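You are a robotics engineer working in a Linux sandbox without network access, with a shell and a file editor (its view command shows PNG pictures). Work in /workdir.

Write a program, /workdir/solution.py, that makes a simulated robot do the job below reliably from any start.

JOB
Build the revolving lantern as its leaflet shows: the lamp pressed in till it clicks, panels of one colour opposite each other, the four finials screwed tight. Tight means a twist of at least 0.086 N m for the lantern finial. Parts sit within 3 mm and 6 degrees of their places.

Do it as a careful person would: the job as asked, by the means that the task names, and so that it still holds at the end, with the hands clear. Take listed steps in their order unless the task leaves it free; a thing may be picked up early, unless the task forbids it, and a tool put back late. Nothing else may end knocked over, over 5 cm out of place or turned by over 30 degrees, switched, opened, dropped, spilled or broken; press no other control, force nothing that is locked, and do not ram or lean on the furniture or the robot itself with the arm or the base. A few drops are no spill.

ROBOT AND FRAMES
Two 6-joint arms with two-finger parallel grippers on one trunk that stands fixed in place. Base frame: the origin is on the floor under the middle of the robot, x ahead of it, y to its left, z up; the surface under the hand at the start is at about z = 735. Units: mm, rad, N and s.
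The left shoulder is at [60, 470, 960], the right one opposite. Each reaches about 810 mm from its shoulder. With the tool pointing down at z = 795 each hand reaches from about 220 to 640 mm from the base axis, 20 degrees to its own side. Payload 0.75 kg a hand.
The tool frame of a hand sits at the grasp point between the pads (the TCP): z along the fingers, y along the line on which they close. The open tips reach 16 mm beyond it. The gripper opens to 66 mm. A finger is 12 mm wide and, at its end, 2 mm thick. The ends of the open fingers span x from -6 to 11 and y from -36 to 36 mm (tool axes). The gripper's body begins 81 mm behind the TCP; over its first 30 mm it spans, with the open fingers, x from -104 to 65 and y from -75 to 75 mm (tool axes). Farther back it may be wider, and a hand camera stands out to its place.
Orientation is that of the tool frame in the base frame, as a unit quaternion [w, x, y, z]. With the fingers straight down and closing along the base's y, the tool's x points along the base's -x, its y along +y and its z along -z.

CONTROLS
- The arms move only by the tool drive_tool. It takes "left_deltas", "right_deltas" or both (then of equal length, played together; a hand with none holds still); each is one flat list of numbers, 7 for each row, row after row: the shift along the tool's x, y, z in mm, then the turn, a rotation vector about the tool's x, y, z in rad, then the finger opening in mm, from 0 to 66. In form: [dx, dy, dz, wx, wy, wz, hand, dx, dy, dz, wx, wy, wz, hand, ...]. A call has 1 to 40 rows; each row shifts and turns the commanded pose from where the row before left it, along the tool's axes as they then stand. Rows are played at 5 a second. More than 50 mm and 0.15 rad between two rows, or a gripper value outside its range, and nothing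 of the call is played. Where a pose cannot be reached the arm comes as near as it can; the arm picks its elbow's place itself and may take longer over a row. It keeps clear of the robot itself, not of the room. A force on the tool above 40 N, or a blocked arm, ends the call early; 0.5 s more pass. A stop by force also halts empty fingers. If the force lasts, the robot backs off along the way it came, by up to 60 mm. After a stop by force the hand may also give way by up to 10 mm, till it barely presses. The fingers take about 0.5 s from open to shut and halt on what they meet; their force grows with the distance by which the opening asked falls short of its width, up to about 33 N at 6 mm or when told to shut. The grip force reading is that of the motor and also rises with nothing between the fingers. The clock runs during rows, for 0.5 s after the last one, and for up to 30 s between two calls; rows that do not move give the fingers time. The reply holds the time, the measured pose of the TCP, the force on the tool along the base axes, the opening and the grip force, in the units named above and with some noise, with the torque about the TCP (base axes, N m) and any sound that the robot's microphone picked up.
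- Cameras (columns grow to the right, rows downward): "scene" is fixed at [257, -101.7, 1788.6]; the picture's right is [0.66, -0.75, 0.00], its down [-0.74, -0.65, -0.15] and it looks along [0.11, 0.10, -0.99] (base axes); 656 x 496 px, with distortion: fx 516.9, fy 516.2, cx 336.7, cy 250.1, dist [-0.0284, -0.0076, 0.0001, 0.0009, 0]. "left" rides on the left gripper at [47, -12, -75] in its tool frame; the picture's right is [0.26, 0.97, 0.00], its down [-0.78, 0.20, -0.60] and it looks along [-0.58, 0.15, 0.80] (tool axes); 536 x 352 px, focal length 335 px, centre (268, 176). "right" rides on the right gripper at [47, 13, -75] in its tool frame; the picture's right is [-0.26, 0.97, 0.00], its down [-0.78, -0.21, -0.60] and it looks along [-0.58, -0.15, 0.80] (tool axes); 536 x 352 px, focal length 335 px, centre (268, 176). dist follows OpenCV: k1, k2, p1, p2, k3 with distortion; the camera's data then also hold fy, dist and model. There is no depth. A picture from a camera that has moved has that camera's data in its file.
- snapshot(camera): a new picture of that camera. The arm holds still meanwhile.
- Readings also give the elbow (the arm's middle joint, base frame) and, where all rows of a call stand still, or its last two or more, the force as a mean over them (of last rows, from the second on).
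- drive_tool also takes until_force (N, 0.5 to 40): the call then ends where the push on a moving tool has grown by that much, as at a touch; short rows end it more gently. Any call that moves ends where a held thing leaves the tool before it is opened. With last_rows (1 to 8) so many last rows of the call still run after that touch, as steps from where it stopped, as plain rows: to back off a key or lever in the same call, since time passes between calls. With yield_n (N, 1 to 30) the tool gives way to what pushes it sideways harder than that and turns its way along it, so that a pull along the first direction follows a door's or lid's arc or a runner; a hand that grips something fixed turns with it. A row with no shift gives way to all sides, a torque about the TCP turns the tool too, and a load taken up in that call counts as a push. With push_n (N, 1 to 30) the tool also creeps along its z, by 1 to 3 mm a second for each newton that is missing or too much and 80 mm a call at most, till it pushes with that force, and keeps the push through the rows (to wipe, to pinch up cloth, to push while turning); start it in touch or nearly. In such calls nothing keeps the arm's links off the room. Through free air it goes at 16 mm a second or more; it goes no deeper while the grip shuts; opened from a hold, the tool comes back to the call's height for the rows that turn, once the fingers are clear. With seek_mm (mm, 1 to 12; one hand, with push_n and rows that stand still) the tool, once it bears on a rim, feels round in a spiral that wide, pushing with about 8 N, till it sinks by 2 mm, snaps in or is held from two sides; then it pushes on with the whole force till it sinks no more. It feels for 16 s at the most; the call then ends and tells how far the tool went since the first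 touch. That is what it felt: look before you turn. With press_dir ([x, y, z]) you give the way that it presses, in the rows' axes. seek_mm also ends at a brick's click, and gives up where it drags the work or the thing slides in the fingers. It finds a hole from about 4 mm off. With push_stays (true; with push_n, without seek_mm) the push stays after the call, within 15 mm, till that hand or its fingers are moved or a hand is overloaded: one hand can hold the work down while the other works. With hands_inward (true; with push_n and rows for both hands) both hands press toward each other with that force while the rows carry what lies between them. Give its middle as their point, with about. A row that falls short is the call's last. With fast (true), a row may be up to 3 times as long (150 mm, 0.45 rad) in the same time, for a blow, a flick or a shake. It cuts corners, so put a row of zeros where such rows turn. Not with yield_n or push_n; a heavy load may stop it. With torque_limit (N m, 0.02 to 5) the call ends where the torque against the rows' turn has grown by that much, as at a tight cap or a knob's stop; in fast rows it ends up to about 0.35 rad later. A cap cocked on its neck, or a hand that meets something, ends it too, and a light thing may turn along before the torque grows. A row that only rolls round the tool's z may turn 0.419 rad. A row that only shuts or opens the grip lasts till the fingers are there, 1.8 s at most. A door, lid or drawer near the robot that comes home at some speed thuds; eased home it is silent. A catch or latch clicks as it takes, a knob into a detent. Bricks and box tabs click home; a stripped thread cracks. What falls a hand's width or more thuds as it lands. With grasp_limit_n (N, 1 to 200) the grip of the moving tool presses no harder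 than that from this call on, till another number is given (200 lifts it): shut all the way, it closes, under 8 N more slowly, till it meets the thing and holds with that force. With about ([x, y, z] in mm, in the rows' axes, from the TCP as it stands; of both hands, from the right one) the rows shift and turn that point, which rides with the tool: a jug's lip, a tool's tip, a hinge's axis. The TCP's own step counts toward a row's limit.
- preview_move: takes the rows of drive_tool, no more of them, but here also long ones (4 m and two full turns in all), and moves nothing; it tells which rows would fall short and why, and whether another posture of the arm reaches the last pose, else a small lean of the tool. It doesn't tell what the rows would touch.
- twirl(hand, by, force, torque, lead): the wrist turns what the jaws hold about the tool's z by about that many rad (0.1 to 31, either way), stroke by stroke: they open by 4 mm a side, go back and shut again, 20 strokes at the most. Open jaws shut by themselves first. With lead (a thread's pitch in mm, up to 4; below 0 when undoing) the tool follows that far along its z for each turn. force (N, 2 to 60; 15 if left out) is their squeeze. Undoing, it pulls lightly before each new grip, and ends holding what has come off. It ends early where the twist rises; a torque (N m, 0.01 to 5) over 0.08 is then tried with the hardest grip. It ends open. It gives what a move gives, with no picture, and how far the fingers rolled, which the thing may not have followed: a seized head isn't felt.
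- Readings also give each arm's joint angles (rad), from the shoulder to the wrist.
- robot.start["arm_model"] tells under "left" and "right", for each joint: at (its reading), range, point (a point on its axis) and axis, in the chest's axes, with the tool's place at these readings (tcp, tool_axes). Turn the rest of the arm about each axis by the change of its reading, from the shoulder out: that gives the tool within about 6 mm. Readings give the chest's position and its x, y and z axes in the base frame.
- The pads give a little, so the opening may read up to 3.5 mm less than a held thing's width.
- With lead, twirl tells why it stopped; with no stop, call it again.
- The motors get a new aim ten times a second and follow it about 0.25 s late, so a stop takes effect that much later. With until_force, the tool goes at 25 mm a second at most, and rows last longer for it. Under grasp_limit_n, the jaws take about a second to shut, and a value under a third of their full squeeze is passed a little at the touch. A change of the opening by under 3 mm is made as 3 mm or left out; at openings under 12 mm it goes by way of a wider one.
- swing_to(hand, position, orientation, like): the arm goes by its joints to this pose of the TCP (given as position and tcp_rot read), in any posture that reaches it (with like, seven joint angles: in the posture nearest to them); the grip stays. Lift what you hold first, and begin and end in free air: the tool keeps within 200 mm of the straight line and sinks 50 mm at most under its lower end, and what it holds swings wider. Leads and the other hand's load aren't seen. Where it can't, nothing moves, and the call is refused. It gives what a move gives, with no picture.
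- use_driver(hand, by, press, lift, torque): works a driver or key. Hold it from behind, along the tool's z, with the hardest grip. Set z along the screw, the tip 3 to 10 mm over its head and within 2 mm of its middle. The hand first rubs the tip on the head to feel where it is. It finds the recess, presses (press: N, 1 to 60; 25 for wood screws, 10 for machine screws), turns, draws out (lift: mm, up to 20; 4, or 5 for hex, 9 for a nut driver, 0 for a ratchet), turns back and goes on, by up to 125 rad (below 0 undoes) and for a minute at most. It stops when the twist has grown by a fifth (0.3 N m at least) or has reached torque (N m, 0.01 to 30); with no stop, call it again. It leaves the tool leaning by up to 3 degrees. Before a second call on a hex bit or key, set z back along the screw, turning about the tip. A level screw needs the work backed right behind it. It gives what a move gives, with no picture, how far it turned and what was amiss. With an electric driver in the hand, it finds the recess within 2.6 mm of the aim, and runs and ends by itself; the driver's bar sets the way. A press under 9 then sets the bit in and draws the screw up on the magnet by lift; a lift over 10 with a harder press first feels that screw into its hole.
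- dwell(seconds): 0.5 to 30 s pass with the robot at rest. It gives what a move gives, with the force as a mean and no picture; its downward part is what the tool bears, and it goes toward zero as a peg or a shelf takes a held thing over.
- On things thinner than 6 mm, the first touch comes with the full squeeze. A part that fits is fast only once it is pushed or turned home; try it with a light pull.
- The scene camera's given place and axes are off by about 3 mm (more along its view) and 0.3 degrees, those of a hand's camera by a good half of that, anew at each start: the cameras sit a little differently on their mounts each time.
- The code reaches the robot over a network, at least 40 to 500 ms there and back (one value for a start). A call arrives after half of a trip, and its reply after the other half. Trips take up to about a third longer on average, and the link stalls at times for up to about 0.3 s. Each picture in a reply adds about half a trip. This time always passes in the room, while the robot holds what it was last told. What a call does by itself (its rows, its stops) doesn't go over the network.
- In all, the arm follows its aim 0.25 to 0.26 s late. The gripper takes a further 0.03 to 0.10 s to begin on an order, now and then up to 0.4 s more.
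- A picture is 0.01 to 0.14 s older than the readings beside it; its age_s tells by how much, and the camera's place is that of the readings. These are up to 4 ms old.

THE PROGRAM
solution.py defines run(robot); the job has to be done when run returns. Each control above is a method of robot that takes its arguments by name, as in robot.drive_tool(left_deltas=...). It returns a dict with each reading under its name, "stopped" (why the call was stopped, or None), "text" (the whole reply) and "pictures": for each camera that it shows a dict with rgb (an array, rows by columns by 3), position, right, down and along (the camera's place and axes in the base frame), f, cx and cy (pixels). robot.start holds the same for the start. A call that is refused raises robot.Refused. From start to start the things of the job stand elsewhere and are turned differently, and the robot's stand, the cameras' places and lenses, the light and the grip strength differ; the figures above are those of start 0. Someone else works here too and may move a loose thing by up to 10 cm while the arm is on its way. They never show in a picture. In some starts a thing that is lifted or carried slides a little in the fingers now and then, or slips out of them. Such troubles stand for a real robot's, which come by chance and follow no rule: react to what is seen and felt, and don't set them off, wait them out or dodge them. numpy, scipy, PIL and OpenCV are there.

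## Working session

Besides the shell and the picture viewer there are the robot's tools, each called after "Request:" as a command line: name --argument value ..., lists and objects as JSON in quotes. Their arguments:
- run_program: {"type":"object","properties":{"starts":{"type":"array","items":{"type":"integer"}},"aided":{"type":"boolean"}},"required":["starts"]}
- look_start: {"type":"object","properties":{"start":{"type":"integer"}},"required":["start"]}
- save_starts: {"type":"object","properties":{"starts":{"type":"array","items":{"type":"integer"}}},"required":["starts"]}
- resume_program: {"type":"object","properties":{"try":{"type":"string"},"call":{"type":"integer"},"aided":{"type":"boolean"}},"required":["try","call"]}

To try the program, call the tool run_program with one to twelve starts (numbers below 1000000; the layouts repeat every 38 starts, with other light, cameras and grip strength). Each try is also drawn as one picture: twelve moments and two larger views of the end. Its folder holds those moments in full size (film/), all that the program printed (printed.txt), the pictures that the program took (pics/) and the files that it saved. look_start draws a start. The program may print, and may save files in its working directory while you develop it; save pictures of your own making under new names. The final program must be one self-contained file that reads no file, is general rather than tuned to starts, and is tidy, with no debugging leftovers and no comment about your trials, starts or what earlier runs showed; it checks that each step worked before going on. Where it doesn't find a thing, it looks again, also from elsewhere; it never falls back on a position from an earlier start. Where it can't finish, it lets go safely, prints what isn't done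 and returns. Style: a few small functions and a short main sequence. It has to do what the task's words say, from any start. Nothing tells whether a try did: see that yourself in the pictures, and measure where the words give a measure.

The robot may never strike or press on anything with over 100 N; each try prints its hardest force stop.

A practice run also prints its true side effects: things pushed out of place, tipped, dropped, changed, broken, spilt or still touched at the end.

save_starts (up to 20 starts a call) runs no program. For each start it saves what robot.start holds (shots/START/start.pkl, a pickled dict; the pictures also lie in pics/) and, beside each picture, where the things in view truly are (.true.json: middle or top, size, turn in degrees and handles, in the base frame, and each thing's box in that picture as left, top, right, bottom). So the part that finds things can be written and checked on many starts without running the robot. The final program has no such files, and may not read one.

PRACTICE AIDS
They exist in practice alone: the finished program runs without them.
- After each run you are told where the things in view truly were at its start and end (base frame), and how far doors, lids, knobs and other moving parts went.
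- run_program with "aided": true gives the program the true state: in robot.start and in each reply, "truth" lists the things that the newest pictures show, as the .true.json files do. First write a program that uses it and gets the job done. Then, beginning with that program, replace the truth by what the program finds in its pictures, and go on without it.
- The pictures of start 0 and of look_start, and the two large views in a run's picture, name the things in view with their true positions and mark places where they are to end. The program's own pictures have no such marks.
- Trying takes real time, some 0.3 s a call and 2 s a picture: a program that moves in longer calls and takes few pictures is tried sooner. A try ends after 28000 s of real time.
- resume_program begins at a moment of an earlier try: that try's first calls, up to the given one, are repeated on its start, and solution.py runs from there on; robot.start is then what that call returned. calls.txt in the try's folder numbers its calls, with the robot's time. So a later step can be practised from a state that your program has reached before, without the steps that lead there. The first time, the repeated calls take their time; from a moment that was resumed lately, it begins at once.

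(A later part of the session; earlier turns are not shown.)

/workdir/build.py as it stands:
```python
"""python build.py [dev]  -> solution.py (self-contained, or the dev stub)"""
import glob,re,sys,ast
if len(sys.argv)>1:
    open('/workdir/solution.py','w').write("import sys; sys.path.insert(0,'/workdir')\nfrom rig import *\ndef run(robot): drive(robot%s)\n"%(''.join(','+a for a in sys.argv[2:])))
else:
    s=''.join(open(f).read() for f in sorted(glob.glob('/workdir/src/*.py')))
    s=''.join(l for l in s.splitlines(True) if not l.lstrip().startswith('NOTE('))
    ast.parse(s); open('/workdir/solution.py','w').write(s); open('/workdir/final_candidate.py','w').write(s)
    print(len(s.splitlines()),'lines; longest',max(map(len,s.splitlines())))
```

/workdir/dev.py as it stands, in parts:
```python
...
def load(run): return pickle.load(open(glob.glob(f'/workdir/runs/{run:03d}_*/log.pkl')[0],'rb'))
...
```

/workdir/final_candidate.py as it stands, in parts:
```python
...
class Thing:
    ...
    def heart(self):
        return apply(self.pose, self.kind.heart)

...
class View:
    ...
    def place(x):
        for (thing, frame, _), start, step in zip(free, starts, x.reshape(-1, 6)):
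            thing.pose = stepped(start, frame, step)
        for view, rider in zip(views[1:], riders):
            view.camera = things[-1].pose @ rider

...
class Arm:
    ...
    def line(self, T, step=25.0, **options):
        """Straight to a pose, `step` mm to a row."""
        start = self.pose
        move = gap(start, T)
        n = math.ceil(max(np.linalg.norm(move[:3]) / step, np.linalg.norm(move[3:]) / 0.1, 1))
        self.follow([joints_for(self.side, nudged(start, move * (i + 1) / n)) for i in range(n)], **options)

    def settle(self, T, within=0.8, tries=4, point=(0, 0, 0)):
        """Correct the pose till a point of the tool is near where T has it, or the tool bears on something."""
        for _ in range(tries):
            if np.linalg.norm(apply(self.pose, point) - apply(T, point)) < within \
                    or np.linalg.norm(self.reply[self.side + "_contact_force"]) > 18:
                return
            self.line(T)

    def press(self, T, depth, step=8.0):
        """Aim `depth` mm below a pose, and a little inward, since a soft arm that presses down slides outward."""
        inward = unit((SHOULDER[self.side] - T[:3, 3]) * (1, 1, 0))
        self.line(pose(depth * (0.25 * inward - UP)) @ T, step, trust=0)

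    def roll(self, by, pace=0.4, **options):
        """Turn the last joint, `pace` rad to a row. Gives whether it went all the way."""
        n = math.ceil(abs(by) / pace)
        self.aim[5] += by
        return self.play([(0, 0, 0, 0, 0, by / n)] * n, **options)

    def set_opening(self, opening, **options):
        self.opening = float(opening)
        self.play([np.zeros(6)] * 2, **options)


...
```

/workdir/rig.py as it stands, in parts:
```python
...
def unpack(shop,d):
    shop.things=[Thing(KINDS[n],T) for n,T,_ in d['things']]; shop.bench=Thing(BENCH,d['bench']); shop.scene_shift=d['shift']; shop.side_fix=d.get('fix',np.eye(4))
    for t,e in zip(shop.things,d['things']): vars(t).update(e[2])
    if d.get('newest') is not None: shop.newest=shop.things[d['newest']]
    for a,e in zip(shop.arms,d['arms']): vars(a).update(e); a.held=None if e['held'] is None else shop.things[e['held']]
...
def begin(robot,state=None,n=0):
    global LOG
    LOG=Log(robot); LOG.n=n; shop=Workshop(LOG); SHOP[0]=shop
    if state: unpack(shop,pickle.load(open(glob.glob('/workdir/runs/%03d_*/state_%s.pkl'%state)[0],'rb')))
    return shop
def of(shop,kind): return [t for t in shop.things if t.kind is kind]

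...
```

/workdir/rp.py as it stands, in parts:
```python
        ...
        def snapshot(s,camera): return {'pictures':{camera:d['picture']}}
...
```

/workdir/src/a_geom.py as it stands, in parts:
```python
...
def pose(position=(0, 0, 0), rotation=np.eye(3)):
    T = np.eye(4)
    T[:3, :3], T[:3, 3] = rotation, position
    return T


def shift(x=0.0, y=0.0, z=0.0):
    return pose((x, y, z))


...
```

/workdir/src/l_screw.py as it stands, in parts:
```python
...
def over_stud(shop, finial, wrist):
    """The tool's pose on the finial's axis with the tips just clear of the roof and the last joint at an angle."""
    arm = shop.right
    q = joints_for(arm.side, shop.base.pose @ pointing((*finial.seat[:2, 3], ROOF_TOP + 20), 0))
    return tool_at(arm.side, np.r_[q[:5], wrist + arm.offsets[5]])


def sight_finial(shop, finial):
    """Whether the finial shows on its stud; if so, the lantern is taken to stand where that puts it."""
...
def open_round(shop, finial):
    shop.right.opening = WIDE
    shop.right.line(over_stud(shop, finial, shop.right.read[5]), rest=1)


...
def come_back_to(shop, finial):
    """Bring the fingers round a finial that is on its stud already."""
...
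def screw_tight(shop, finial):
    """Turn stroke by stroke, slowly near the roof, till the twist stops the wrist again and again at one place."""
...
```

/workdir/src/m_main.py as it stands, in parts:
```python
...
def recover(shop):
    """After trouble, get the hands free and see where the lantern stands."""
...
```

```bash
cd /workdir && ls src && wc -l src/* && cat src/l_screw.py
```

```text
a_geom.py
b_shape.py
c_kin.py
d_parts.py
e_view.py
f_arm.py
g_world.py
h_survey.py
i_handle.py
j_pass.py
k_fit.py
l_screw.py
m_main.py
   71 src/a_geom.py
  103 src/b_shape.py
   88 src/c_kin.py
  128 src/d_parts.py
  235 src/e_view.py
  164 src/f_arm.py
  229 src/g_world.py
  126 src/h_survey.py
  265 src/i_handle.py
  131 src/j_pass.py
  164 src/k_fit.py
   74 src/l_screw.py
  169 src/m_main.py
 1947 total


# ---------------------------------------------------------------- screwing a finial down

ROOF_TOP, THREAD, PITCH = 144.0, 4.2, 0.8
STROKE, MOST_TURN = 1.5 * np.pi, 75
TWISTS = (0.1, 0.12, 0.12)
WIDE, FIRM = 44.0, 15.3


def over_stud(shop, finial, wrist):
    """The tool's pose on the finial's axis with the tips just clear of the roof and the last joint at an angle."""
    arm = shop.right
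    q = joints_for(arm.side, shop.base.pose @ pointing((*finial.seat[:2, 3], ROOF_TOP + 20), 0))
    return tool_at(arm.side, np.r_[q[:5], wrist + arm.offsets[5]])


def sight_finial(shop, finial):
    """Whether the finial shows on its stud; if so, the lantern is taken to stand where that puts it."""
    view = shop.right.view()
    _, T = best_fit(view, finial, pose(finial.heart), (3, 3, 0.3, 0.5, 0.5, 0.1))
    pixels = view.covered(moved(T, FINIAL.shape.solids), 0) & ~view.blind
    NOTE("sight", gap(finial.pose, T)[:3].round(1), pixels.sum(), view.colours["gold"][pixels].mean())
    if view.colours["gold"][pixels].sum() < 0.6 * max(pixels.sum(), 300):
        return False
    shop.move_lantern(shift(*gap(finial.pose, T)[:2]) @ shop.base.pose)
    return True


def open_round(shop, finial):
    shop.right.opening = WIDE
    shop.right.line(over_stud(shop, finial, shop.right.read[5]), rest=1)


def grip_anew(shop, finial):
    """Swing back by three quarters of a turn: the fingers then shut across their last grip and centre the finial."""
    arm = shop.right
    open_round(shop, finial)
    arm.roll(-STROKE / 2 - arm.read[5])
    if not sight_finial(shop, finial):
        raise Trouble("the finial doesn't show between the fingers")
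    arm.settle(over_stud(shop, finial, arm.read[5]), 1, 3)
    arm.set_opening(0, grasp_limit_n=FULL_SQUEEZE)
    if arm.width < FIRM:
        raise Trouble("the fingers missed the finial on its stud")
    arm.press(over_stud(shop, finial, arm.read[5]), 2.5)


def come_back_to(shop, finial):
    """Bring the fingers round a finial that is on its stud already."""
    shop.travel(shop.right, over_stud(shop, finial, -STROKE / 2) @ shift(z=-45), WIDE, rest=1)
    if not sight_finial(shop, finial):
        finial.seat = None
        raise Trouble("the finial didn't stay on its stud")
    shop.right.line(over_stud(shop, finial, -STROKE / 2), step=10)
    grip_anew(shop, finial)


def screw_tight(shop, finial):
    """Turn stroke by stroke, slowly near the roof, till the twist stops the wrist again and again at one place."""
    arm, total, stops = shop.right, 0, 0
    while stops < len(TWISTS):
        if total > MOST_TURN:
            raise Trouble("the finial doesn't get tight")
        if arm.read[5] > STROKE / 2 - 0.2 or arm.width < FIRM:
            grip_anew(shop, finial)
        before, rise = arm.read[5], finial.seat[2, 3] - ROOF_TOP
        pace = 0.04 if stops else 0.1 if rise < 1 else 0.4
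        through = arm.roll(STROKE / 2 - before, pace, torque_limit=TWISTS[stops])
        turned = arm.read[5] - before
        total += max(turned, 0.2)
        shop.mount(finial, shift(z=-min(rise, PITCH * turned / 2 / np.pi)) @ finial.seat)
        stops = 0 if through or arm.width < FIRM else stops + 1 if turned < 0.4 else 1
        NOTE("roll", round(total, 2), stops, round(turned, 2), arm.width, apply(inv(finial.pose), arm.pose[:3, 3]))
```

```bash
cd /workdir && cat solution.py | head -80; ls runs | tail -20
```

```text
import sys; sys.path.insert(0,'/workdir')
from rig import *
def yaw(shop,f):
    r=shop.robot.snapshot(camera='right'); out=[]
    for name in ('finial','post','roof'):
        ts=[t for t in r['truth'] if name in t['name'] and (name=='roof' or np.linalg.norm(np.array(t['centre'][:2])-f.heart[:2])<20)]
        out.append(ts[0]['yaw'] if ts else np.nan)
    return out
def run(robot):
    shop=begin(robot); d=pickle.load(open('/workdir/runs/033_start25/state_23.pkl','rb')); unpack(shop,d); arm=shop.right
    m=lambda: arm.reply['right_moment'][2]; data=[]
    def regrip(f,at):
        open_round(shop,f); arm.roll(at-arm.read[5]); sight_finial(shop,f); arm.settle(over_stud(shop,f,arm.read[5]),1,3); arm.set_opening(0,grasp_limit_n=FULL_SQUEEZE); arm.press(over_stud(shop,f,arm.read[5]),2.5)
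    for k,f in enumerate(of(shop,FINIAL)):
      try:
        come_back_to(shop,f); y0=yaw(shop,f); regrip(f,0.5)
        for rep in range(2):
            arm.roll(-1.5,0.1); regrip(f,-1+.39*rep); rows=[]
            for i in range(34):
                arm.roll(0.06,0.06); rows.append((arm.read[5],m(),arm.width,*yaw(shop,f)))
                if arm.width<15: break
            data.append((k,y0,np.array(rows))); regrip(f,0.5)
        open_round(shop,f); arm.line(arm.pose@shift(z=-45))
      except Trouble as e:
        print('trouble',e); recover(shop)
    pickle.dump(data,open('tw.pkl','wb')); print([s for s in arm.sounds if s])
032_start50
032_start51
032_start53
032_start54
032_start55
032_start57
033_start23
033_start25
033_start27
033_start28
033_start29
033_start30
033_start31
033_start33
033_start59
033_start70
033_start89
033_start95
034_start25
035_start25
```

```bash
cd /workdir && cat > t36.py <<'E'
import pickle,numpy as np
import matplotlib; matplotlib.use('Agg')
import matplotlib.pyplot as plt
d=pickle.load(open('runs/035_start25/tw.pkl','rb'))
fig,ax=plt.subplots(len(d)//2+len(d)%2,4,figsize=(16,11))
for i,(k,y0,r) in enumerate(d):
    rel=-((r[:,3]-r[:,5]-(y0[0]-y0[2])+180)%360-180)
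    a=ax[i//2,(i%2)*2]; a.plot(rel,r[:,1],'.-'); a.set_title(f'{k} moment vs finial turn past final'); a.grid()
    a=ax[i//2,(i%2)*2+1]; a.plot(np.degrees(r[:,0]),rel,'.-'); a.set_title('turn vs wrist'); a.grid()
plt.tight_layout(); plt.savefig('tw.png',dpi=70)
E
python t36.py 2>&1 | tail -3
```

```text
    import matplotlib; matplotlib.use('Agg')
    ^^^^^^^^^^^^^^^^^
ModuleNotFoundError: No module named 'matplotlib'
```

```bash
cd /workdir && cat > t36.py <<'E'
import pickle,numpy as np
d=pickle.load(open('runs/035_start25/tw.pkl','rb'))
for i,(k,y0,r) in enumerate(d):
    rel=-((r[:,3]-r[:,5]-(y0[0]-y0[2])+180)%360-180)
    print(k,np.round(y0,1),len(r))
    print(' w  ',' '.join(f'{v:5.0f}' for v in np.degrees(r[8:,0])))
    print(' rel',' '.join(f'{v:5.0f}' for v in rel[8:]))
    print(' m  ',' '.join(f'{v*100:5.0f}' for v in r[8:,1]))
    print(' wd ',' '.join(f'{v:5.1f}' for v in r[8:,2]))
E
python t36.py 2>&1 | tail -50
```

```text
0 [-77. 177.  90.] 34
 w     -27   -24   -20   -17   -13   -10    -6    -3     0     4     7    10    14    17    21    24    28    31    35    39    42    45    49    52    56    59
 rel   -29   -26   -23   -20   -17   -15   -12    -9    -7    -4    -2     1    -0     1     1     2     1     1     1     1     1     1     1     1     2     2
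 m      21    20    22    25    21    25    28    36    31    32    40    36    38    36    33    31    15    20    11    15    23    19    24    14    25    13
 wd   16.8  16.8  16.8  16.8  16.8  16.8  16.8  16.8  16.8  16.8  16.8  16.8  17.3  17.3  17.5  17.5  17.5  17.3  16.8  16.6  16.6  16.3  16.3  15.8  15.8  15.6
0 [-77. 177.  90.] 33
 w      -4    -1     2     5     9    12    16    19    23    26    30    34    37    40    44    47    51    54    57    61    64    67    71    75    78
 rel   -13   -10    -8    -5    -2    -1    -1    -0    -0    -0    -0    -0    -0    -0    -0    -0    -0     1     1     2     5     8    11    14    15
 m      19    32    32    35    27    35    39    33    34    27    18     9    14    21    19    24    23    23    11    19    24    28    27    31    15
 wd   16.8  16.8  16.8  16.8  16.8  16.8  17.3  17.3  17.5  17.5  17.3  17.0  16.8  16.6  16.3  16.3  16.1  15.8  15.6  15.4  15.4  15.4  15.4  15.4  14.6
1 [-20.  nan  86.] 34
 w     -27   -24   -20   -17   -13   -10    -6    -3     0     4     7    11    14    17    21    24    28    31    34    38    41    45    48    52    55    59
 rel   -56   -52   -49   -46   -43   -40   -36   -33   -30   -27   -24   -21   -18   -16   -13   -10    -8    -6    -4    -1     2     4     4     4     4     4
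 m      15    20    21    19    18    17    19    23    20    24    24    22    26    23    27    27    28    18    34    35    38    39    41    28    33    33
 wd   17.8  17.8  17.8  17.8  17.8  17.8  17.8  17.8  17.8  17.8  17.8  17.8  17.8  17.8  17.8  17.8  17.8  17.0  16.8  16.8  17.0  17.0  17.3  17.5  17.5  17.8
1 [-20.  nan  86.] 34
 w      -5    -2     2     5     9    12    16    19    22    26    29    33    36    39    43    46    50    53    57    60    64    67    71    74    77    81
 rel   -16   -13   -10   -10   -10    -9    -9    -9    -9    -8    -6    -3    -0     3     5     7     8     8     9     9     9     9     9     9     9     9
 m      20    26    24    18    17    16     9    12    13    23    26    30    31    32    38    37    34    24    30    27    29    10    22    18    19     9
 wd   18.0  18.0  18.2  18.2  18.0  18.0  17.5  17.3  17.0  16.8  16.8  16.8  16.8  16.8  16.8  17.0  17.3  17.3  17.5  17.8  17.8  17.5  17.3  17.0  17.0  16.8
2 [-71.  nan  87.] 34
 w     -27   -24   -20   -17   -13   -10    -6    -3     0     4     7    11    14    17    21    24    28    31    35    38    42    46    49    52    55    59
 rel   -35   -32   -28   -25   -21   -18   -15   -11    -8    -4    -2     1     2     2     2     2     2     2     2     2     2     2     2     2     2     5
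 m      11    12    10    16    16    13    14    16    21    25    27    30    24    21    26    29    27    22    15    17    12     7     7    11    29    32
 wd   17.3  17.3  17.3  17.3  17.3  17.3  17.3  17.3  17.3  17.3  17.3  17.5  17.5  18.0  18.0  18.0  18.0  18.0  18.0  17.8  17.8  17.3  17.0  16.8  16.8  16.8
2 [-71.  nan  87.] 34
 w      -5    -1     2     5     9    12    16    19    22    25    29    33    37    40    43    47    50    53    57    60    63    67    71    74    77    81
 rel   -32   -29   -25   -22   -18   -15   -11    -8    -5    -2    -0    -0     1     1     1     1     1     1     4     6     9    11    12    12    12    12
 m      12    11    10    11    11    10    12    18    20    20    23    17    17    14     9     8    12    23    30    34    37    38    31    36    35    31
 wd   18.0  18.0  18.0  18.0  18.0  18.0  18.0  18.0  18.0  18.0  18.0  18.0  17.8  17.8  17.3  17.0  16.8  16.8  16.8  16.8  16.8  16.8  17.0  17.3  17.3  17.5
3 [32. 84. 87.] 34
 w     -27   -23   -20   -16   -13    -9    -6    -3     1     4     8    11    14    18    21    25    28    32    35    38    42    45    48    52    56    59
 rel   -47   -43   -40   -36   -33   -29   -27   -24   -20   -16   -13   -11    -8    -5    -4    -2     1     3     6     9    10    10    11    11    10    10
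 m      18    11    17    11    22    15    24    23     9    17    15    23    24    24    30    22    22    25    29    40    36    31    31    21    15    18
 wd   17.8  17.8  17.8  17.8  17.8  17.8  17.8  17.8  17.8  17.8  17.8  17.8  17.8  17.8  17.8  17.8  17.8  17.8  17.3  17.3  17.5  17.8  17.8  17.5  17.0  16.8
3 [32. 84. 87.] 34
 w      -4    -1     3     6    10    13    16    20    24    27    30    34    37    41    44    48    51    54    58    61    64    67    71    74    78    81
 rel   -43   -39   -36   -32   -29   -25   -22   -19   -15   -12   -10    -9    -9    -9    -9    -9    -9    -8    -6    -3    -0     2     6     8    11    12
 m      14    15    17    13    18    15    15    19    20    21    23    21    21    14    14    10     4    24    24    24    28    39    33    38    41    40
 wd   18.0  18.0  18.0  18.0  18.0  18.0  18.0  18.0  18.0  18.0  18.2  18.2  18.0  17.8  17.5  17.3  16.8  16.8  16.8  16.8  16.8  16.8  16.8  16.8  16.8  17.0
```

```bash
cd /workdir && cat src/f_arm.py src/m_main.py; cat runs/034_start25/printed.txt | head -60 | cut -c1-220
```

```text
# ---------------------------------------------------------------- one arm

IN_HAND = (2, 1, 2, 1, 3, 1)


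class Trouble(Exception):
    """A step went wrong and may be tried again."""


class NoWay(Trouble):
    """No way was found to do a step as things stand."""


class Arm:
    """Drives one arm in true coordinates, making up for its joints' offsets, sag and friction."""

    def __init__(self, robot, side):
        self.robot, self.side = robot, side
        self.offsets, self.mount = np.zeros(6), MOUNT[side]
        self.opening, self.held, self.grip, self.sounds = 66.0, None, None, []
        self.take_in(robot.start)
        self.anchor()

    @property
    def joints(self):
        return self.read + self.offsets

    @property
    def pose(self):
        return tool_at(self.side, self.joints)

    def solve(self, T, spare=0.0):
        """The true joint angles for a tool pose, or None if the arm can't take it."""
        q = joints_for(self.side, T)
        return q if np.all((q - self.offsets > LOWEST + spare) & (q - self.offsets < HIGHEST - spare)) else None

    def bodies(self, q=None, opening=None):
        frames = links(self.side, self.joints if q is None else q)
        bodies = [(gripper_shape(self.side, round(opening or self.opening)), frames[6]), (FOREARM_SHAPE, frames[2])]
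        return bodies + ([(self.held.kind.shape, frames[6] @ self.grip)] if self.held else [])

    def take_in(self, reply):
        w, x, y, z = reply[self.side + "_tcp_rot"]
        self.set_reading(pose(reply[self.side + "_position"], Rotation.from_quat([x, y, z, w]).as_matrix()))
        self.reply, self.width = reply, reply[self.side + "_grip_width"]
        self.sounds.append(reply.get("heard") or "")

    def set_reading(self, T):
        self.read = joints_for(self.side, T)
        if self.held:
            self.held.pose = self.pose @ self.grip

    def anchor(self):
        """Take the command to lie where it would hold the arm at its reading."""
        self.aim = self.read + lag(self.side, self.read, 0)

    def hold(self, thing):
        self.held, self.grip = thing, inv(self.pose) @ thing.pose

    def view(self):
        picture = self.robot.snapshot(camera=self.side)["pictures"][self.side]
        self.set_reading(camera_of(picture) @ inv(MOUNT[self.side]))
        view = View(picture, self.pose @ self.mount, [(finger_shape(round(self.width)), self.pose)])
        view.blind |= view.covered(moved(self.pose, fingers(self.width, root=box(27, (4, 32), (-46, -50)))), 2)
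        return view

    def fit_held(self, view, slack=IN_HAND, around=()):
        """Fit the held thing, which may have slid down or swung about the pads. Gives the share and the pose."""
        pads = self.pose @ shift(z=8)
        ways = itertools.product((0, 5, 10, 15, -5), range(-72, 73, 12) if self.held.kind is PANEL else (0,))
        starts = [shift(z=-drop) @ pads @ turn("y", swing) @ inv(pads) @ self.held.pose
                  for drop, swing in sorted(ways, key=lambda way: abs(way[0]) + abs(way[1]) / 2)]
        found, T = best_fit(view, self.held, self.pose, slack, around, starts)
        NOTE("grip", self.held.kind.name, round(found, 2), gap(np.eye(4), inv(self.pose) @ T @ inv(self.grip)), (apply(T, self.held.kind.heart) - self.held.heart).round(1))
        return found, T

    def check_grip(self, view, slack=IN_HAND, around=()):
        """Measure how the held thing sits. Gives whether the view showed it."""
        found, T = self.fit_held(view, slack, around)
        if found > 0.33:
            self.held.pose = T
            self.hold(self.held)
        return found > 0.33

    def play(self, rows, **options):
        for first in range(0, len(rows), 40):
            deltas = [float(v) for row in rows[first:first + 40] for v in (*row, self.opening)]
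            try:
                self.take_in(self.robot.drive_tool(**{self.side + "_deltas": deltas}, **options))
            except self.robot.Refused as refusal:
                self.anchor()
                raise Trouble(f"a move of the {self.side} arm was refused: {refusal}") from refusal
            if self.held and self.width < 0.3:
                thing, self.held = self.held, None
                thing.pose, thing.astray = pose(UP * (BOARD_Z - thing.heart[2])) @ thing.pose, True
                self.anchor()
                raise Trouble(f"the {thing.kind.name} slipped from the {self.side} hand")
            if self.reply["stopped"] or "out of reach" in self.reply["text"]:
                self.anchor()
                return False
        return True

    def follow(self, path, trust=0.4, rest=0):
        """Go through the joint angles, one to a row. `trust` is how much of the miss is taken as lasting."""
        trail, rows, before = [self.joints] * 3 + list(path), [], tool_at(self.side, self.aim)
        for earlier, q in zip(trail, trail[3:]):
            direction = np.clip((q - earlier) / 0.003, -1, 1)
            self.aim = q - self.offsets + lag(self.side, q, direction)
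            after = tool_at(self.side, self.aim)
            rows += rows_between(before, after)
            before = after
        if not self.play(rows + [np.zeros(6)] * rest):
            raise Trouble(f"the {self.side} arm was stopped: {self.reply['stopped'] or 'out of reach'}")
        self.aim += trust * (self.joints - path[-1])

    def line(self, T, step=25.0, **options):
        """Straight to a pose, `step` mm to a row."""
        start = self.pose
        move = gap(start, T)
        n = math.ceil(max(np.linalg.norm(move[:3]) / step, np.linalg.norm(move[3:]) / 0.1, 1))
        self.follow([joints_for(self.side, nudged(start, move * (i + 1) / n)) for i in range(n)], **options)

    def settle(self, T, within=0.8, tries=4, point=(0, 0, 0)):
        """Correct the pose till a point of the tool is near where T has it, or the tool bears on something."""
        for _ in range(tries):
            if np.linalg.norm(apply(self.pose, point) - apply(T, point)) < within \
                    or np.linalg.norm(self.reply[self.side + "_contact_force"]) > 18:
                return
            self.line(T)

    def press(self, T, depth, step=8.0):
        """Aim `depth` mm below a pose, and a little inward, since a soft arm that presses down slides outward."""
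        inward = unit((SHOULDER[self.side] - T[:3, 3]) * (1, 1, 0))
        self.line(pose(depth * (0.25 * inward - UP)) @ T, step, trust=0)

    def roll(self, by, pace=0.4, **options):
        """Turn the last joint, `pace` rad to a row. Gives whether it went all the way."""
        n = math.ceil(abs(by) / pace)
        self.aim[5] += by
        return self.play([(0, 0, 0, 0, 0, by / n)] * n, **options)

    def set_opening(self, opening, **options):
        self.opening = float(opening)
        self.play([np.zeros(6)] * 2, **options)


def rows_between(before, after):
    """Rows that take the commanded pose from one pose to another."""
    move = gap(before, after)
    n = math.ceil(max(np.linalg.norm(move[:3]) / 49, np.linalg.norm(move[3:]) / 0.148, 1))
    poses = [nudged(before, move * i / n) for i in range(n + 1)]
    return [gap(np.eye(4), inv(a) @ b) for a, b in zip(poses, poses[1:])]


def joint_path(side, stations):
    """Joint angles through the stations, about a row apart."""
    path = []
    for a, b in zip(stations, stations[1:]):
        move = gap(tool_at(side, a), tool_at(side, b))
        n = math.ceil(max(np.linalg.norm(move[:3]) / 36, np.linalg.norm(move[3:]) / 0.125, *np.abs(b - a) / 0.135))
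        path += [a + (b - a) * (i + 1) / n for i in range(n)]
    return path or stations[-1:]


# ---------------------------------------------------------------- the steps of the job

def survey(shop):
    find_racks_and_base(shop)
    calibrate(shop)
    find_loose_parts(shop)


def set_base(shop):
    base = shop.base
    if shop.right.held is base:
        put_down(shop, shop.right, min((site(shop) @ turn("z", a) for a in range(0, 360, 90)),
                                       key=lambda T: angle(T[:3, 0], base.pose[:3, 0])), 27)
    for thing in shop.loose(ROOF, DRUM, LAMP, FINIAL):
        if in_the_way(shop, thing):
            make_handy(shop, thing)
    shop.locate(base, [shop.right])
    if np.linalg.norm(gap(base.pose, site(shop))[:2]) > 15 or abs(wrap(heading(base.pose[:3, 0]), 90)) > 8:
        carry(shop, base, *plan_base_move(shop, base))
        shop.locate(base, [shop.right])
    base.pose = base.pose @ turn("z", -90 * round(heading(base.pose[:3, 0]) / 90))
    base.seat = np.eye(4)


def lay_out(shop):
    """Stand the loose parts within reach; one that is hemmed in by the racks waits till they are empty."""
    for thing in shop.loose(ROOF, DRUM, LAMP, FINIAL):
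        attempt(shop, functools.partial(make_handy, thing=thing))


def take_from_above(shop, kind):
    thing, arm = shop.loose(kind)[0], shop.right
    if arm.held is not thing:
        make_handy(shop, thing)
        pick(shop, thing, plumb_grasp(shop, thing))
        arm.line(shift(z=50) @ arm.pose, step=12)
    return thing


def fit_lamp(shop):
    take_from_above(shop, LAMP)
    seat = easiest(shop, shift(z=12.5), 15)
    set_in(shop, seat, 7.7, press_home)
    release(shop, seat, 90)


def fit_drum(shop):
    take_from_above(shop, DRUM)
    seat = easiest(shop, shift(z=39), 15)
    set_in(shop, seat, 13, above=72)
    release(shop, seat)


def free_seat(shop, kind, seats):
    taken = [t.seat[:2, 3] for t in shop.mounted() if t.kind is kind]
    return next(s for s in seats if all(np.linalg.norm(s[:2, 3] - place) > 9 for place in taken))


def fit_post(shop):
    post = shop.loose(POST)[0]
    seat = free_seat(shop, POST, [turn("z", a) @ shift(50, 50, 31) @ turn("z", 180) for a in (0, 90, 180, 270)])
    if shop.right.held is not post:
        pass_over(shop, post, [seat])
    set_in(shop, seat, 18)
    release(shop, seat)


def fit_panel(shop):
    panel = shop.loose(PANEL)[0]
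    seat = free_seat(shop, PANEL, [turn("z", a) @ shift(0, 50, 31) for a in ((180, 0) if panel.red else (90, 270))])
    if shop.right.held is not panel:
        pass_over(shop, panel, [seat, seat @ turn("z", 180)])
    seat = easiest(shop, seat, 180)
    set_in(shop, seat, 105, bearing=-80 if panel.red else -35, dodge=7)
    release(shop, seat)


def fit_roof(shop):
    take_from_above(shop, ROOF)
    seat = easiest(shop, shift(z=136), 90)
    set_in(shop, seat, 16)
    release(shop, seat)


def start_finial(shop):
    """Put a finial on a free stud, with the fingers so turned that the side camera sees between them."""
    finial = take_from_above(shop, FINIAL)
    seat = free_seat(shop, FINIAL, [turn("z", a) @ shift(50, 50, ROOF_TOP + THREAD) for a in (0, 180, 90, 270)])
    seat = seat @ turn("z", -85 - heading(tool_over(shop, seat, 0)[:3, 0]))
    set_in(shop, seat, 3.8, bearing=-85)
    shop.mount(finial, seat)


def tighten_finial(shop):
    arm = shop.right
    if shop.newest.seat is None:
        start_finial(shop)
    finial = shop.newest
    if arm.held is finial:
        arm.held = None
    else:
        come_back_to(shop, finial)
    screw_tight(shop, finial)
    open_round(shop, finial)
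    arm.line(arm.pose @ shift(z=-45))
    if not sight_finial(shop, finial):
        raise Trouble("the tightened finial doesn't show")


STEPS = [("find the parts", survey), ("set the base ready", set_base), ("lay out the parts", lay_out),
         ("tell the panels apart", sight_racks), ("press in the lamp", fit_lamp), ("hang the drum", fit_drum),
         *[("set in a post", fit_post)] * 4, *[("slide in a panel", fit_panel)] * 4, ("lay on the roof", fit_roof),
         *[("put a finial on", start_finial), ("screw a finial tight", tighten_finial)] * 4]


def draw_back(shop, arm):
    """If the hand is close to something: open and draw it back, or lift the part that it holds."""
    if shop.room(arm, arm.joints, shop.obstacles() + shop.other(arm).bodies()) < 12:
        if not arm.held:
            arm.set_opening(min(66, max(arm.width + 14, 32)))
        arm.line(shift(z=40) @ arm.pose if arm.held else arm.pose @ shift(z=-50), step=12)


def recover(shop):
    """After trouble, get the hands free and see where the lantern stands."""
    for arm in shop.arms[::-1] if shop.bench else ():
        with contextlib.suppress(Trouble):
            draw_back(shop, arm)
    if shop.mounted():
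        with contextlib.suppress(Trouble):
            if shop.right.held:
                shop.park(shop.right)
            find_lantern(shop)


def attempt(shop, step):
    """Try a step till it works or the setbacks grow too many. Gives whether it worked."""
    shop.setbacks = 0
    for _ in range(12):
        try:
            step(shop)
            return True
        except Trouble as trouble:
            print("trouble:", trouble)
            NOTE("TROUBLE", trouble)
            recover(shop)
            shop.setbacks += 3 if isinstance(trouble, NoWay) else 1
            if shop.setbacks > 5:
                break
    return False


def leave(shop):
    """Set down what the hands still hold and take them out of the way."""
    for arm in shop.arms if shop.bench else ():
        with contextlib.suppress(Trouble):
            if arm.held:
                unload(shop, arm)
            shop.park(arm)


def run(robot):
    shop, steps = Workshop(robot), list(STEPS)
    while steps and attempt(shop, steps[0][1]):
        steps.pop(0)
    leave(shop)
    print("not done: " + ", ".join(name for name, _ in steps) if steps else "the lantern is built")
F0 w17.5 m-0.04 y-78.0 | -2.369 m-0.14 y-78.0 | -2.380 m-0.17 y-78.0 | -2.396 m-0.16 y-77.0 | -2.407 m-0.21 y-77.0 | -2.419 m-0.16 y-77.0 | -2.436 m-0.19 y-77.0 | -2.441 m-0.19 y-77.0 | -2.471 m-0.17 y-77.0 | -2.498 m-0.
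lim0.05 y-76.0 undo m-0.13 y-27.0 w16.8 turned 0.60 thru0 m-0.23 y-62.0 | +0.11 m-0.11 y-68.0 | +0.05 m-0.21 y-71.0 | lim0.07 y-71.0 undo m-0.05 y15.0 w16.8 turned 1.39 thru0 m-0.23 y-62.0 | +0.16 m-0.09 y-70.0 | +0.05 m
F1 w18.0 m-0.03 y-17.0 | -2.374 m0.08 y-17.0 | -2.360 m0.16 y-17.0 | -2.357 m0.21 y-17.0 | -2.346 m0.25 y-18.0 | -2.324 m0.17 y-19.0 | -2.314 m0.16 y-19.0 | -2.304 m0.20 y-19.0 | -2.278 m0.17 y-20.0 | -2.248 m0.19 y-21.0
lim0.05 y-21.0 undo m-0.11 y64.0 w17.5 turned 0.98 thru0 m-0.12 y9.0 | +0.40 m-0.11 y-14.0 | +0.06 m-0.23 y-16.0 | lim0.07 y-16.0 undo m-0.16 y63.0 w16.8 turned 1.19 thru0 m-0.19 y-7.0 | +0.23 m-0.12 y-20.0 | +0.04 m-0.1
F2 w16.8 m0.06 y-68.0 | -2.363 m-0.09 y-68.0 | -2.365 m-0.11 y-68.0 | -2.378 m-0.20 y-67.0 | -2.390 m-0.14 y-66.0 | -2.396 m-0.18 y-66.0 | -2.418 m-0.14 y-65.0 | -2.430 m-0.16 y-64.0 | -2.460 m-0.13 y-62.0 | -2.490 m-0.0
lim0.05 y-57.0 undo m-0.11 y31.0 w17.8 turned 1.70 thru0 m-0.22 y-69.0 | +0.08 m-0.14 y-74.0 | +0.05 m-0.18 y-77.0 | lim0.07 y-77.0 undo m-0.14 y-18.0 w16.8 turned 0.82 thru0 m-0.15 y-66.0 | +0.11 m-0.18 y-72.0 | +0.06 m
F3 w18.0 m0.01 y32.0 | -2.361 m0.13 y32.0 | -2.354 m0.19 y32.0 | -2.336 m0.23 y32.0 | -2.329 m0.19 y32.0 | -2.311 m0.20 y32.0 | -2.308 m0.18 y31.0 | -2.291 m0.20 y31.0 | -2.259 m0.07 y31.0 | -2.233 m0.15 y31.0 | -2.204 m
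lim0.05 y31.0 undo m-0.08 y122.0 w18.0 turned 2.02 thru0 m-0.24 y24.0 | +0.03 m-0.21 y23.0 | +0.03 m-0.18 y21.0 | lim0.07 y21.0 undo m-0.12 y96.0 w17.8 turned 1.09 thru0 m-0.17 y36.0 | +0.13 m-0.17 y30.0 | +0.06 m-0.17 y
```

```bash
cd /workdir && cat runs/034_start25/printed.txt | grep "^lim" | sed 's/lim/\nlim/g' | cut -c1-200;  grep "^F" runs/034_start25/printed.txt | sed 's/ | /;/g' | cut -c1-900; grep -n "torque\|twist" runs/034_start25/calls.txt | head -3 | cut -c1-600
```

```text
lim0.05 y-76.0 undo m-0.13 y-27.0 w16.8 turned 0.60 thru0 m-0.23 y-62.0 | +0.11 m-0.11 y-68.0 | +0.05 m-0.21 y-71.0 | 
lim0.07 y-71.0 undo m-0.05 y15.0 w16.8 turned 1.39 thru0 m-0.23 y-62.0 | +0.16 m-0.09 y-70.0 | +0.05 m-0.23 y-72.0 | 
lim0.10 y-73.0 undo m-0.08 y18.0 w17.8 turned 1.52 thru0 m-0.13 y-68.0 | +0.10 m-0.18 y-73.0 | +0.04 m-0.20 y-77.0

lim0.05 y-21.0 undo m-0.11 y64.0 w17.5 turned 0.98 thru0 m-0.12 y9.0 | +0.40 m-0.11 y-14.0 | +0.06 m-0.23 y-16.0 | 
lim0.07 y-16.0 undo m-0.16 y63.0 w16.8 turned 1.19 thru0 m-0.19 y-7.0 | +0.23 m-0.12 y-20.0 | +0.04 m-0.19 y-23.0 | 
lim0.10 y-22.0 undo m-0.13 y62.0 w17.3 turned 1.35 thru0 m-0.15 y-15.0 | +0.06 m-0.20 y-20.0 | +0.05 m-0.24 y-23.0

lim0.05 y-57.0 undo m-0.11 y31.0 w17.8 turned 1.70 thru0 m-0.22 y-69.0 | +0.08 m-0.14 y-74.0 | +0.05 m-0.18 y-77.0 | 
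lim0.07 y-77.0 undo m-0.14 y-18.0 w16.8 turned 0.82 thru0 m-0.15 y-66.0 | +0.11 m-0.18 y-72.0 | +0.06 m-0.14 y-75.0 | 
lim0.10 y-75.0 undo m-0.08 y0.0 w18.0 turned 1.22 thru0 m-0.13 y-70.0 | +0.47 m-0.20 y-71.0 | +0.08 m-0.08 y-74.0

lim0.05 y31.0 undo m-0.08 y122.0 w18.0 turned 2.02 thru0 m-0.24 y24.0 | +0.03 m-0.21 y23.0 | +0.03 m-0.18 y21.0 | 
lim0.07 y21.0 undo m-0.12 y96.0 w17.8 turned 1.09 thru0 m-0.17 y36.0 | +0.13 m-0.17 y30.0 | +0.06 m-0.17 y28.0 | 
lim0.10 y28.0 undo m-0.13 y99.0 w17.8 turned 1.23 thru0 m-0.15 y31.0 | +0.04 m-0.16 y28.0 | +0.05 m-0.14 y27.0
F0 w17.5 m-0.04 y-78.0;-2.369 m-0.14 y-78.0;-2.380 m-0.17 y-78.0;-2.396 m-0.16 y-77.0;-2.407 m-0.21 y-77.0;-2.419 m-0.16 y-77.0;-2.436 m-0.19 y-77.0;-2.441 m-0.19 y-77.0;-2.471 m-0.17 y-77.0;-2.498 m-0.19 y-76.0;-2.531 m-0.18 y-76.0;-2.563 m-0.19 y-76.0
F1 w18.0 m-0.03 y-17.0;-2.374 m0.08 y-17.0;-2.360 m0.16 y-17.0;-2.357 m0.21 y-17.0;-2.346 m0.25 y-18.0;-2.324 m0.17 y-19.0;-2.314 m0.16 y-19.0;-2.304 m0.20 y-19.0;-2.278 m0.17 y-20.0;-2.248 m0.19 y-21.0;-2.213 m0.16 y-21.0;-2.187 m0.15 y-21.0
F2 w16.8 m0.06 y-68.0;-2.363 m-0.09 y-68.0;-2.365 m-0.11 y-68.0;-2.378 m-0.20 y-67.0;-2.390 m-0.14 y-66.0;-2.396 m-0.18 y-66.0;-2.418 m-0.14 y-65.0;-2.430 m-0.16 y-64.0;-2.460 m-0.13 y-62.0;-2.490 m-0.07 y-61.0;-2.516 m-0.15 y-59.0;-2.554 m-0.04 y-57.0
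F3 w18.0 m0.01 y32.0;-2.361 m0.13 y32.0;-2.354 m0.19 y32.0;-2.336 m0.23 y32.0;-2.329 m0.19 y32.0;-2.311 m0.20 y32.0;-2.308 m0.18 y31.0;-2.291 m0.20 y31.0;-2.259 m0.07 y31.0;-2.233 m0.15 y31.0;-2.204 m0.12 y31.0;-2.170 m0.09 y31.0
```

```bash
cd /workdir && grep -n "LOWEST\|HIGHEST" src/c_kin.py | head -3; cat > solution.py <<'E'
import sys; sys.path.insert(0,'/workdir')
from rig import *
def yaw(shop,f):
    r=shop.robot.snapshot(camera='right'); out=[]
    for name in ('finial','roof'):
        ts=[t for t in r['truth'] if name in t['name'] and (name=='roof' or np.linalg.norm(np.array(t['centre'][:2])-f.heart[:2])<20)]
        out.append(ts[0]['yaw'] if ts else np.nan)
    return out[0]-out[1]
def run(robot):
    shop=begin(robot); d=pickle.load(open('/workdir/runs/033_start25/state_23.pkl','rb')); unpack(shop,d); arm=shop.right
    m=lambda: arm.reply['right_moment'][2]
    def regrip(f,at):
        open_round(shop,f); arm.roll(at-arm.read[5]); sight_finial(shop,f); arm.settle(over_stud(shop,f,arm.read[5]),1,3); arm.set_opening(0,grasp_limit_n=FULL_SQUEEZE); arm.press(over_stud(shop,f,arm.read[5]),2.5)
    for k,f in enumerate(of(shop,FINIAL)):
      try:
        come_back_to(shop,f); y0=yaw(shop,f); rel=lambda: -((yaw(shop,f)-y0+180)%360-180)
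        for rep in range(3):
            regrip(f,0.5); arm.roll(-1.8,0.15); regrip(f,-2+.26*rep)
            s='RES F%d start %.0f'%(k,rel())
            screw_tight(shop,f); s+=' stops %.0f w%.1f'%(rel(),arm.width)
            for by in (0.3,0.15,0.15):
                arm.roll(by,0.1); s+=' | +%.2f m%.2f w%.1f %.0f'%(by,m(),arm.width,rel())
            open_round(shop,f); s+=' | open %.0f'%rel(); print(s)
        arm.line(arm.pose@shift(z=-45))
      except Trouble as e:
        print('trouble',e); recover(shop)
    print([s for s in arm.sounds if s])
E
```

```text
7:LOWEST = np.array([-1.5, -0.9, 0.45, -2.6, 0.13, -3.0])
8:HIGHEST = np.array([1.5, 1.2, 2.7, 2.6, 2.05, 3.0])
```

Request:
resume_program --try "033_start25" --call 940 --aided true

```text
start 25: the program ran to its end; ended at 1863 s after 278 calls; force stops 0; side effects: none; picture: runs/036_start25/film.png
truly, at the start (base frame, mm): lantern base middle [612.0, -116.0, 759.0], turned -174.0 degrees; lantern drum middle [339.0, -35.0, 775.0], turned -85.0 degrees; lantern post middle [360.0, 185.0, 815.0], turned -90.0 degrees; lantern post middle [360.0, 135.0, 815.0], turned -90.0 degrees; lantern post middle [360.0, 85.0, 815.0], turned -90.0 degrees; lantern post middle [360.0, 35.0, 815.0], turned -90.0 degrees; red lantern panel middle [463.0, 125.0, 795.0], turned -90.0 degrees; yellow lantern panel middle [559.0, 125.0, 795.0], turned -90.0 degrees; red lantern panel middle [511.0, 125.0, 795.0], turned -90.0 degrees; yellow lantern panel middle [607.0, 125.0, 795.0], turned -90.0 degrees; lantern roof middle [584.0, -310.0, 760.0], turned 52.0 degrees; spindle lamp middle [487.0, -169.0, 758.0], turned 8.0 degrees; lantern finial middle [296.0, -219.0, 753.0], turned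 27.0 degrees; lantern finial middle [297.0, -351.0, 744.0], turned 104.0 degrees; lantern finial middle [450.0, -297.0, 753.0], turned -9.0 degrees; lantern finial middle [305.0, -93.0, 753.0], turned -120.0 degrees
truly, at the end (base frame, mm): lantern base middle [379.0, -201.0, 759.0], turned 176.0 degrees; lantern drum middle [378.0, -201.0, 816.0], turned -104.0 degrees; lantern post middle [433.0, -155.0, 827.0], turned 176.0 degrees; lantern post middle [333.0, -148.0, 827.0], turned -97.0 degrees; lantern post middle [326.0, -248.0, 827.0], turned -4.0 degrees; lantern post middle [426.0, -255.0, 827.0], turned 83.0 degrees; red lantern panel middle [376.0, -251.0, 826.0], turned 176.0 degrees; red lantern panel middle [382.0, -152.0, 826.0], turned 176.0 degrees; yellow lantern panel middle [430.0, -205.0, 826.0], turned -94.0 degrees; lantern roof middle [379.0, -202.0, 896.0], turned 86.0 degrees; lantern finial middle [327.0, -248.0, 901.0], turned -31.0 degrees; lantern finial middle [433.0, -155.0, 900.0], turned -79.0 degrees; lantern finial middle [333.0, -148.0, 901.0], turned -71.0 degrees; lantern finial middle [426.0, -255.0, 900.0], turned 14.0 degrees; lantern work board middle [596.0, -60.0, 749.0], turned -90.0 degrees; lantern leaflet middle [794.0, -60.0, 877.0], turned -90.0 degrees
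RES F0 start -76 stops 2 w16.8 | +0.30 m0.30 w17.5 5 | +0.15 m0.22 w17.0 4 | +0.15 m0.16 w16.6 5 | open 5
RES F0 start -78 stops -2 w16.8 | +0.30 m0.29 w17.5 1 | +0.15 m0.17 w17.3 1 | +0.15 m0.24 w16.8 1 | open 1
RES F0 start -79 stops -4 w16.8 | +0.30 m0.25 w17.5 -3 | +0.15 m0.16 w17.0 -3 | +0.15 m0.15 w16.6 -3 | open -2
RES F1 start -106 stops 4 w16.8 | +0.30 m0.39 w17.0 14 | +0.15 m0.33 w17.5 15 | +0.15 m0.14 w17.3 15 | open 15
RES F1 start -66 stops 7 w16.8 | +0.30 m0.36 w17.3 13 | +0.15 m0.31 w17.8 14 | +0.15 m0.21 w16.8 13 | open 13
RES F1 start -66 stops 5 w16.8 | +0.30 m0.34 w17.3 12 | +0.15 m0.32 w17.5 12 | +0.15 m0.19 w16.8 12 | open 12
trouble the finial didn't stay on its stud
RES F3 start -98 stops 9 w16.8 | +0.30 m0.40 w17.3 17 | +0.15 m0.35 w17.5 18 | +0.15 m0.12 w17.0 17 | open 17
RES F3 start 17 stops 22 w16.8 | +0.30 m0.30 w17.0 31 | +0.15 m0.27 w17.5 31 | +0.15 m0.12 w17.3 31 | open 31
RES F3 start -48 stops 9 w16.8 | +0.30 m0.37 w17.0 18 | +0.15 m0.33 w17.5 18 | +0.15 m0.20 w17.0 17 | open 17
[]
```

```bash
cd /workdir && python - <<'E'
p='src/l_screw.py'; s=open(p).read()
s=s.replace("TWISTS = (0.1, 0.12, 0.12)\n","TWISTS, LAST_TURN = (0.1, 0.12, 0.12), 0.24\n")
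s=s.replace('''    """Turn stroke by stroke, slowly near the roof, till the twist stops the wrist again and again at one place."""
''','''    """Turn stroke by stroke, slowly near the roof, till the twist stops the wrist again and again at one place.

    The soft wrist springs back at a stop, so a short plain turn comes last.
    """
''')
s=s.rstrip('\n')+"\n    arm.roll(LAST_TURN, 0.08)\n"
open(p,'w').write(s)
E
tail -22 src/l_screw.py; python lint.py | grep -v "unused local"; python build.py; wc -l solution.py; grep -n "NOTE\|open(\|pickle\|/workdir" solution.py; awk 'length>120' solution.py | wc -l; python -c "import solution"; cp -r src old/src037
```

```text
def screw_tight(shop, finial):
    """Turn stroke by stroke, slowly near the roof, till the twist stops the wrist again and again at one place.

    The soft wrist springs back at a stop, so a short plain turn comes last.
    """
    arm, total, stops = shop.right, 0, 0
    while stops < len(TWISTS):
        if total > MOST_TURN:
            raise Trouble("the finial doesn't get tight")
        if arm.read[5] > STROKE / 2 - 0.2 or arm.width < FIRM:
            grip_anew(shop, finial)
        before, rise = arm.read[5], finial.seat[2, 3] - ROOF_TOP
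        pace = 0.04 if stops else 0.1 if rise < 1 else 0.4
        through = arm.roll(STROKE / 2 - before, pace, torque_limit=TWISTS[stops])
        turned = arm.read[5] - before
        total += max(turned, 0.2)
        shop.mount(finial, shift(z=-min(rise, PITCH * turned / 2 / np.pi)) @ finial.seat)
        stops = 0 if through or arm.width < FIRM else stops + 1 if turned < 0.4 else 1
        NOTE("roll", round(total, 2), stops, round(turned, 2), arm.width, apply(inv(finial.pose), arm.pose[:3, 3]))
    arm.roll(LAST_TURN, 0.08)
unused globals {'run'}
unused methods []
long lines []
1939 lines; longest 120
1939 solution.py
0
```

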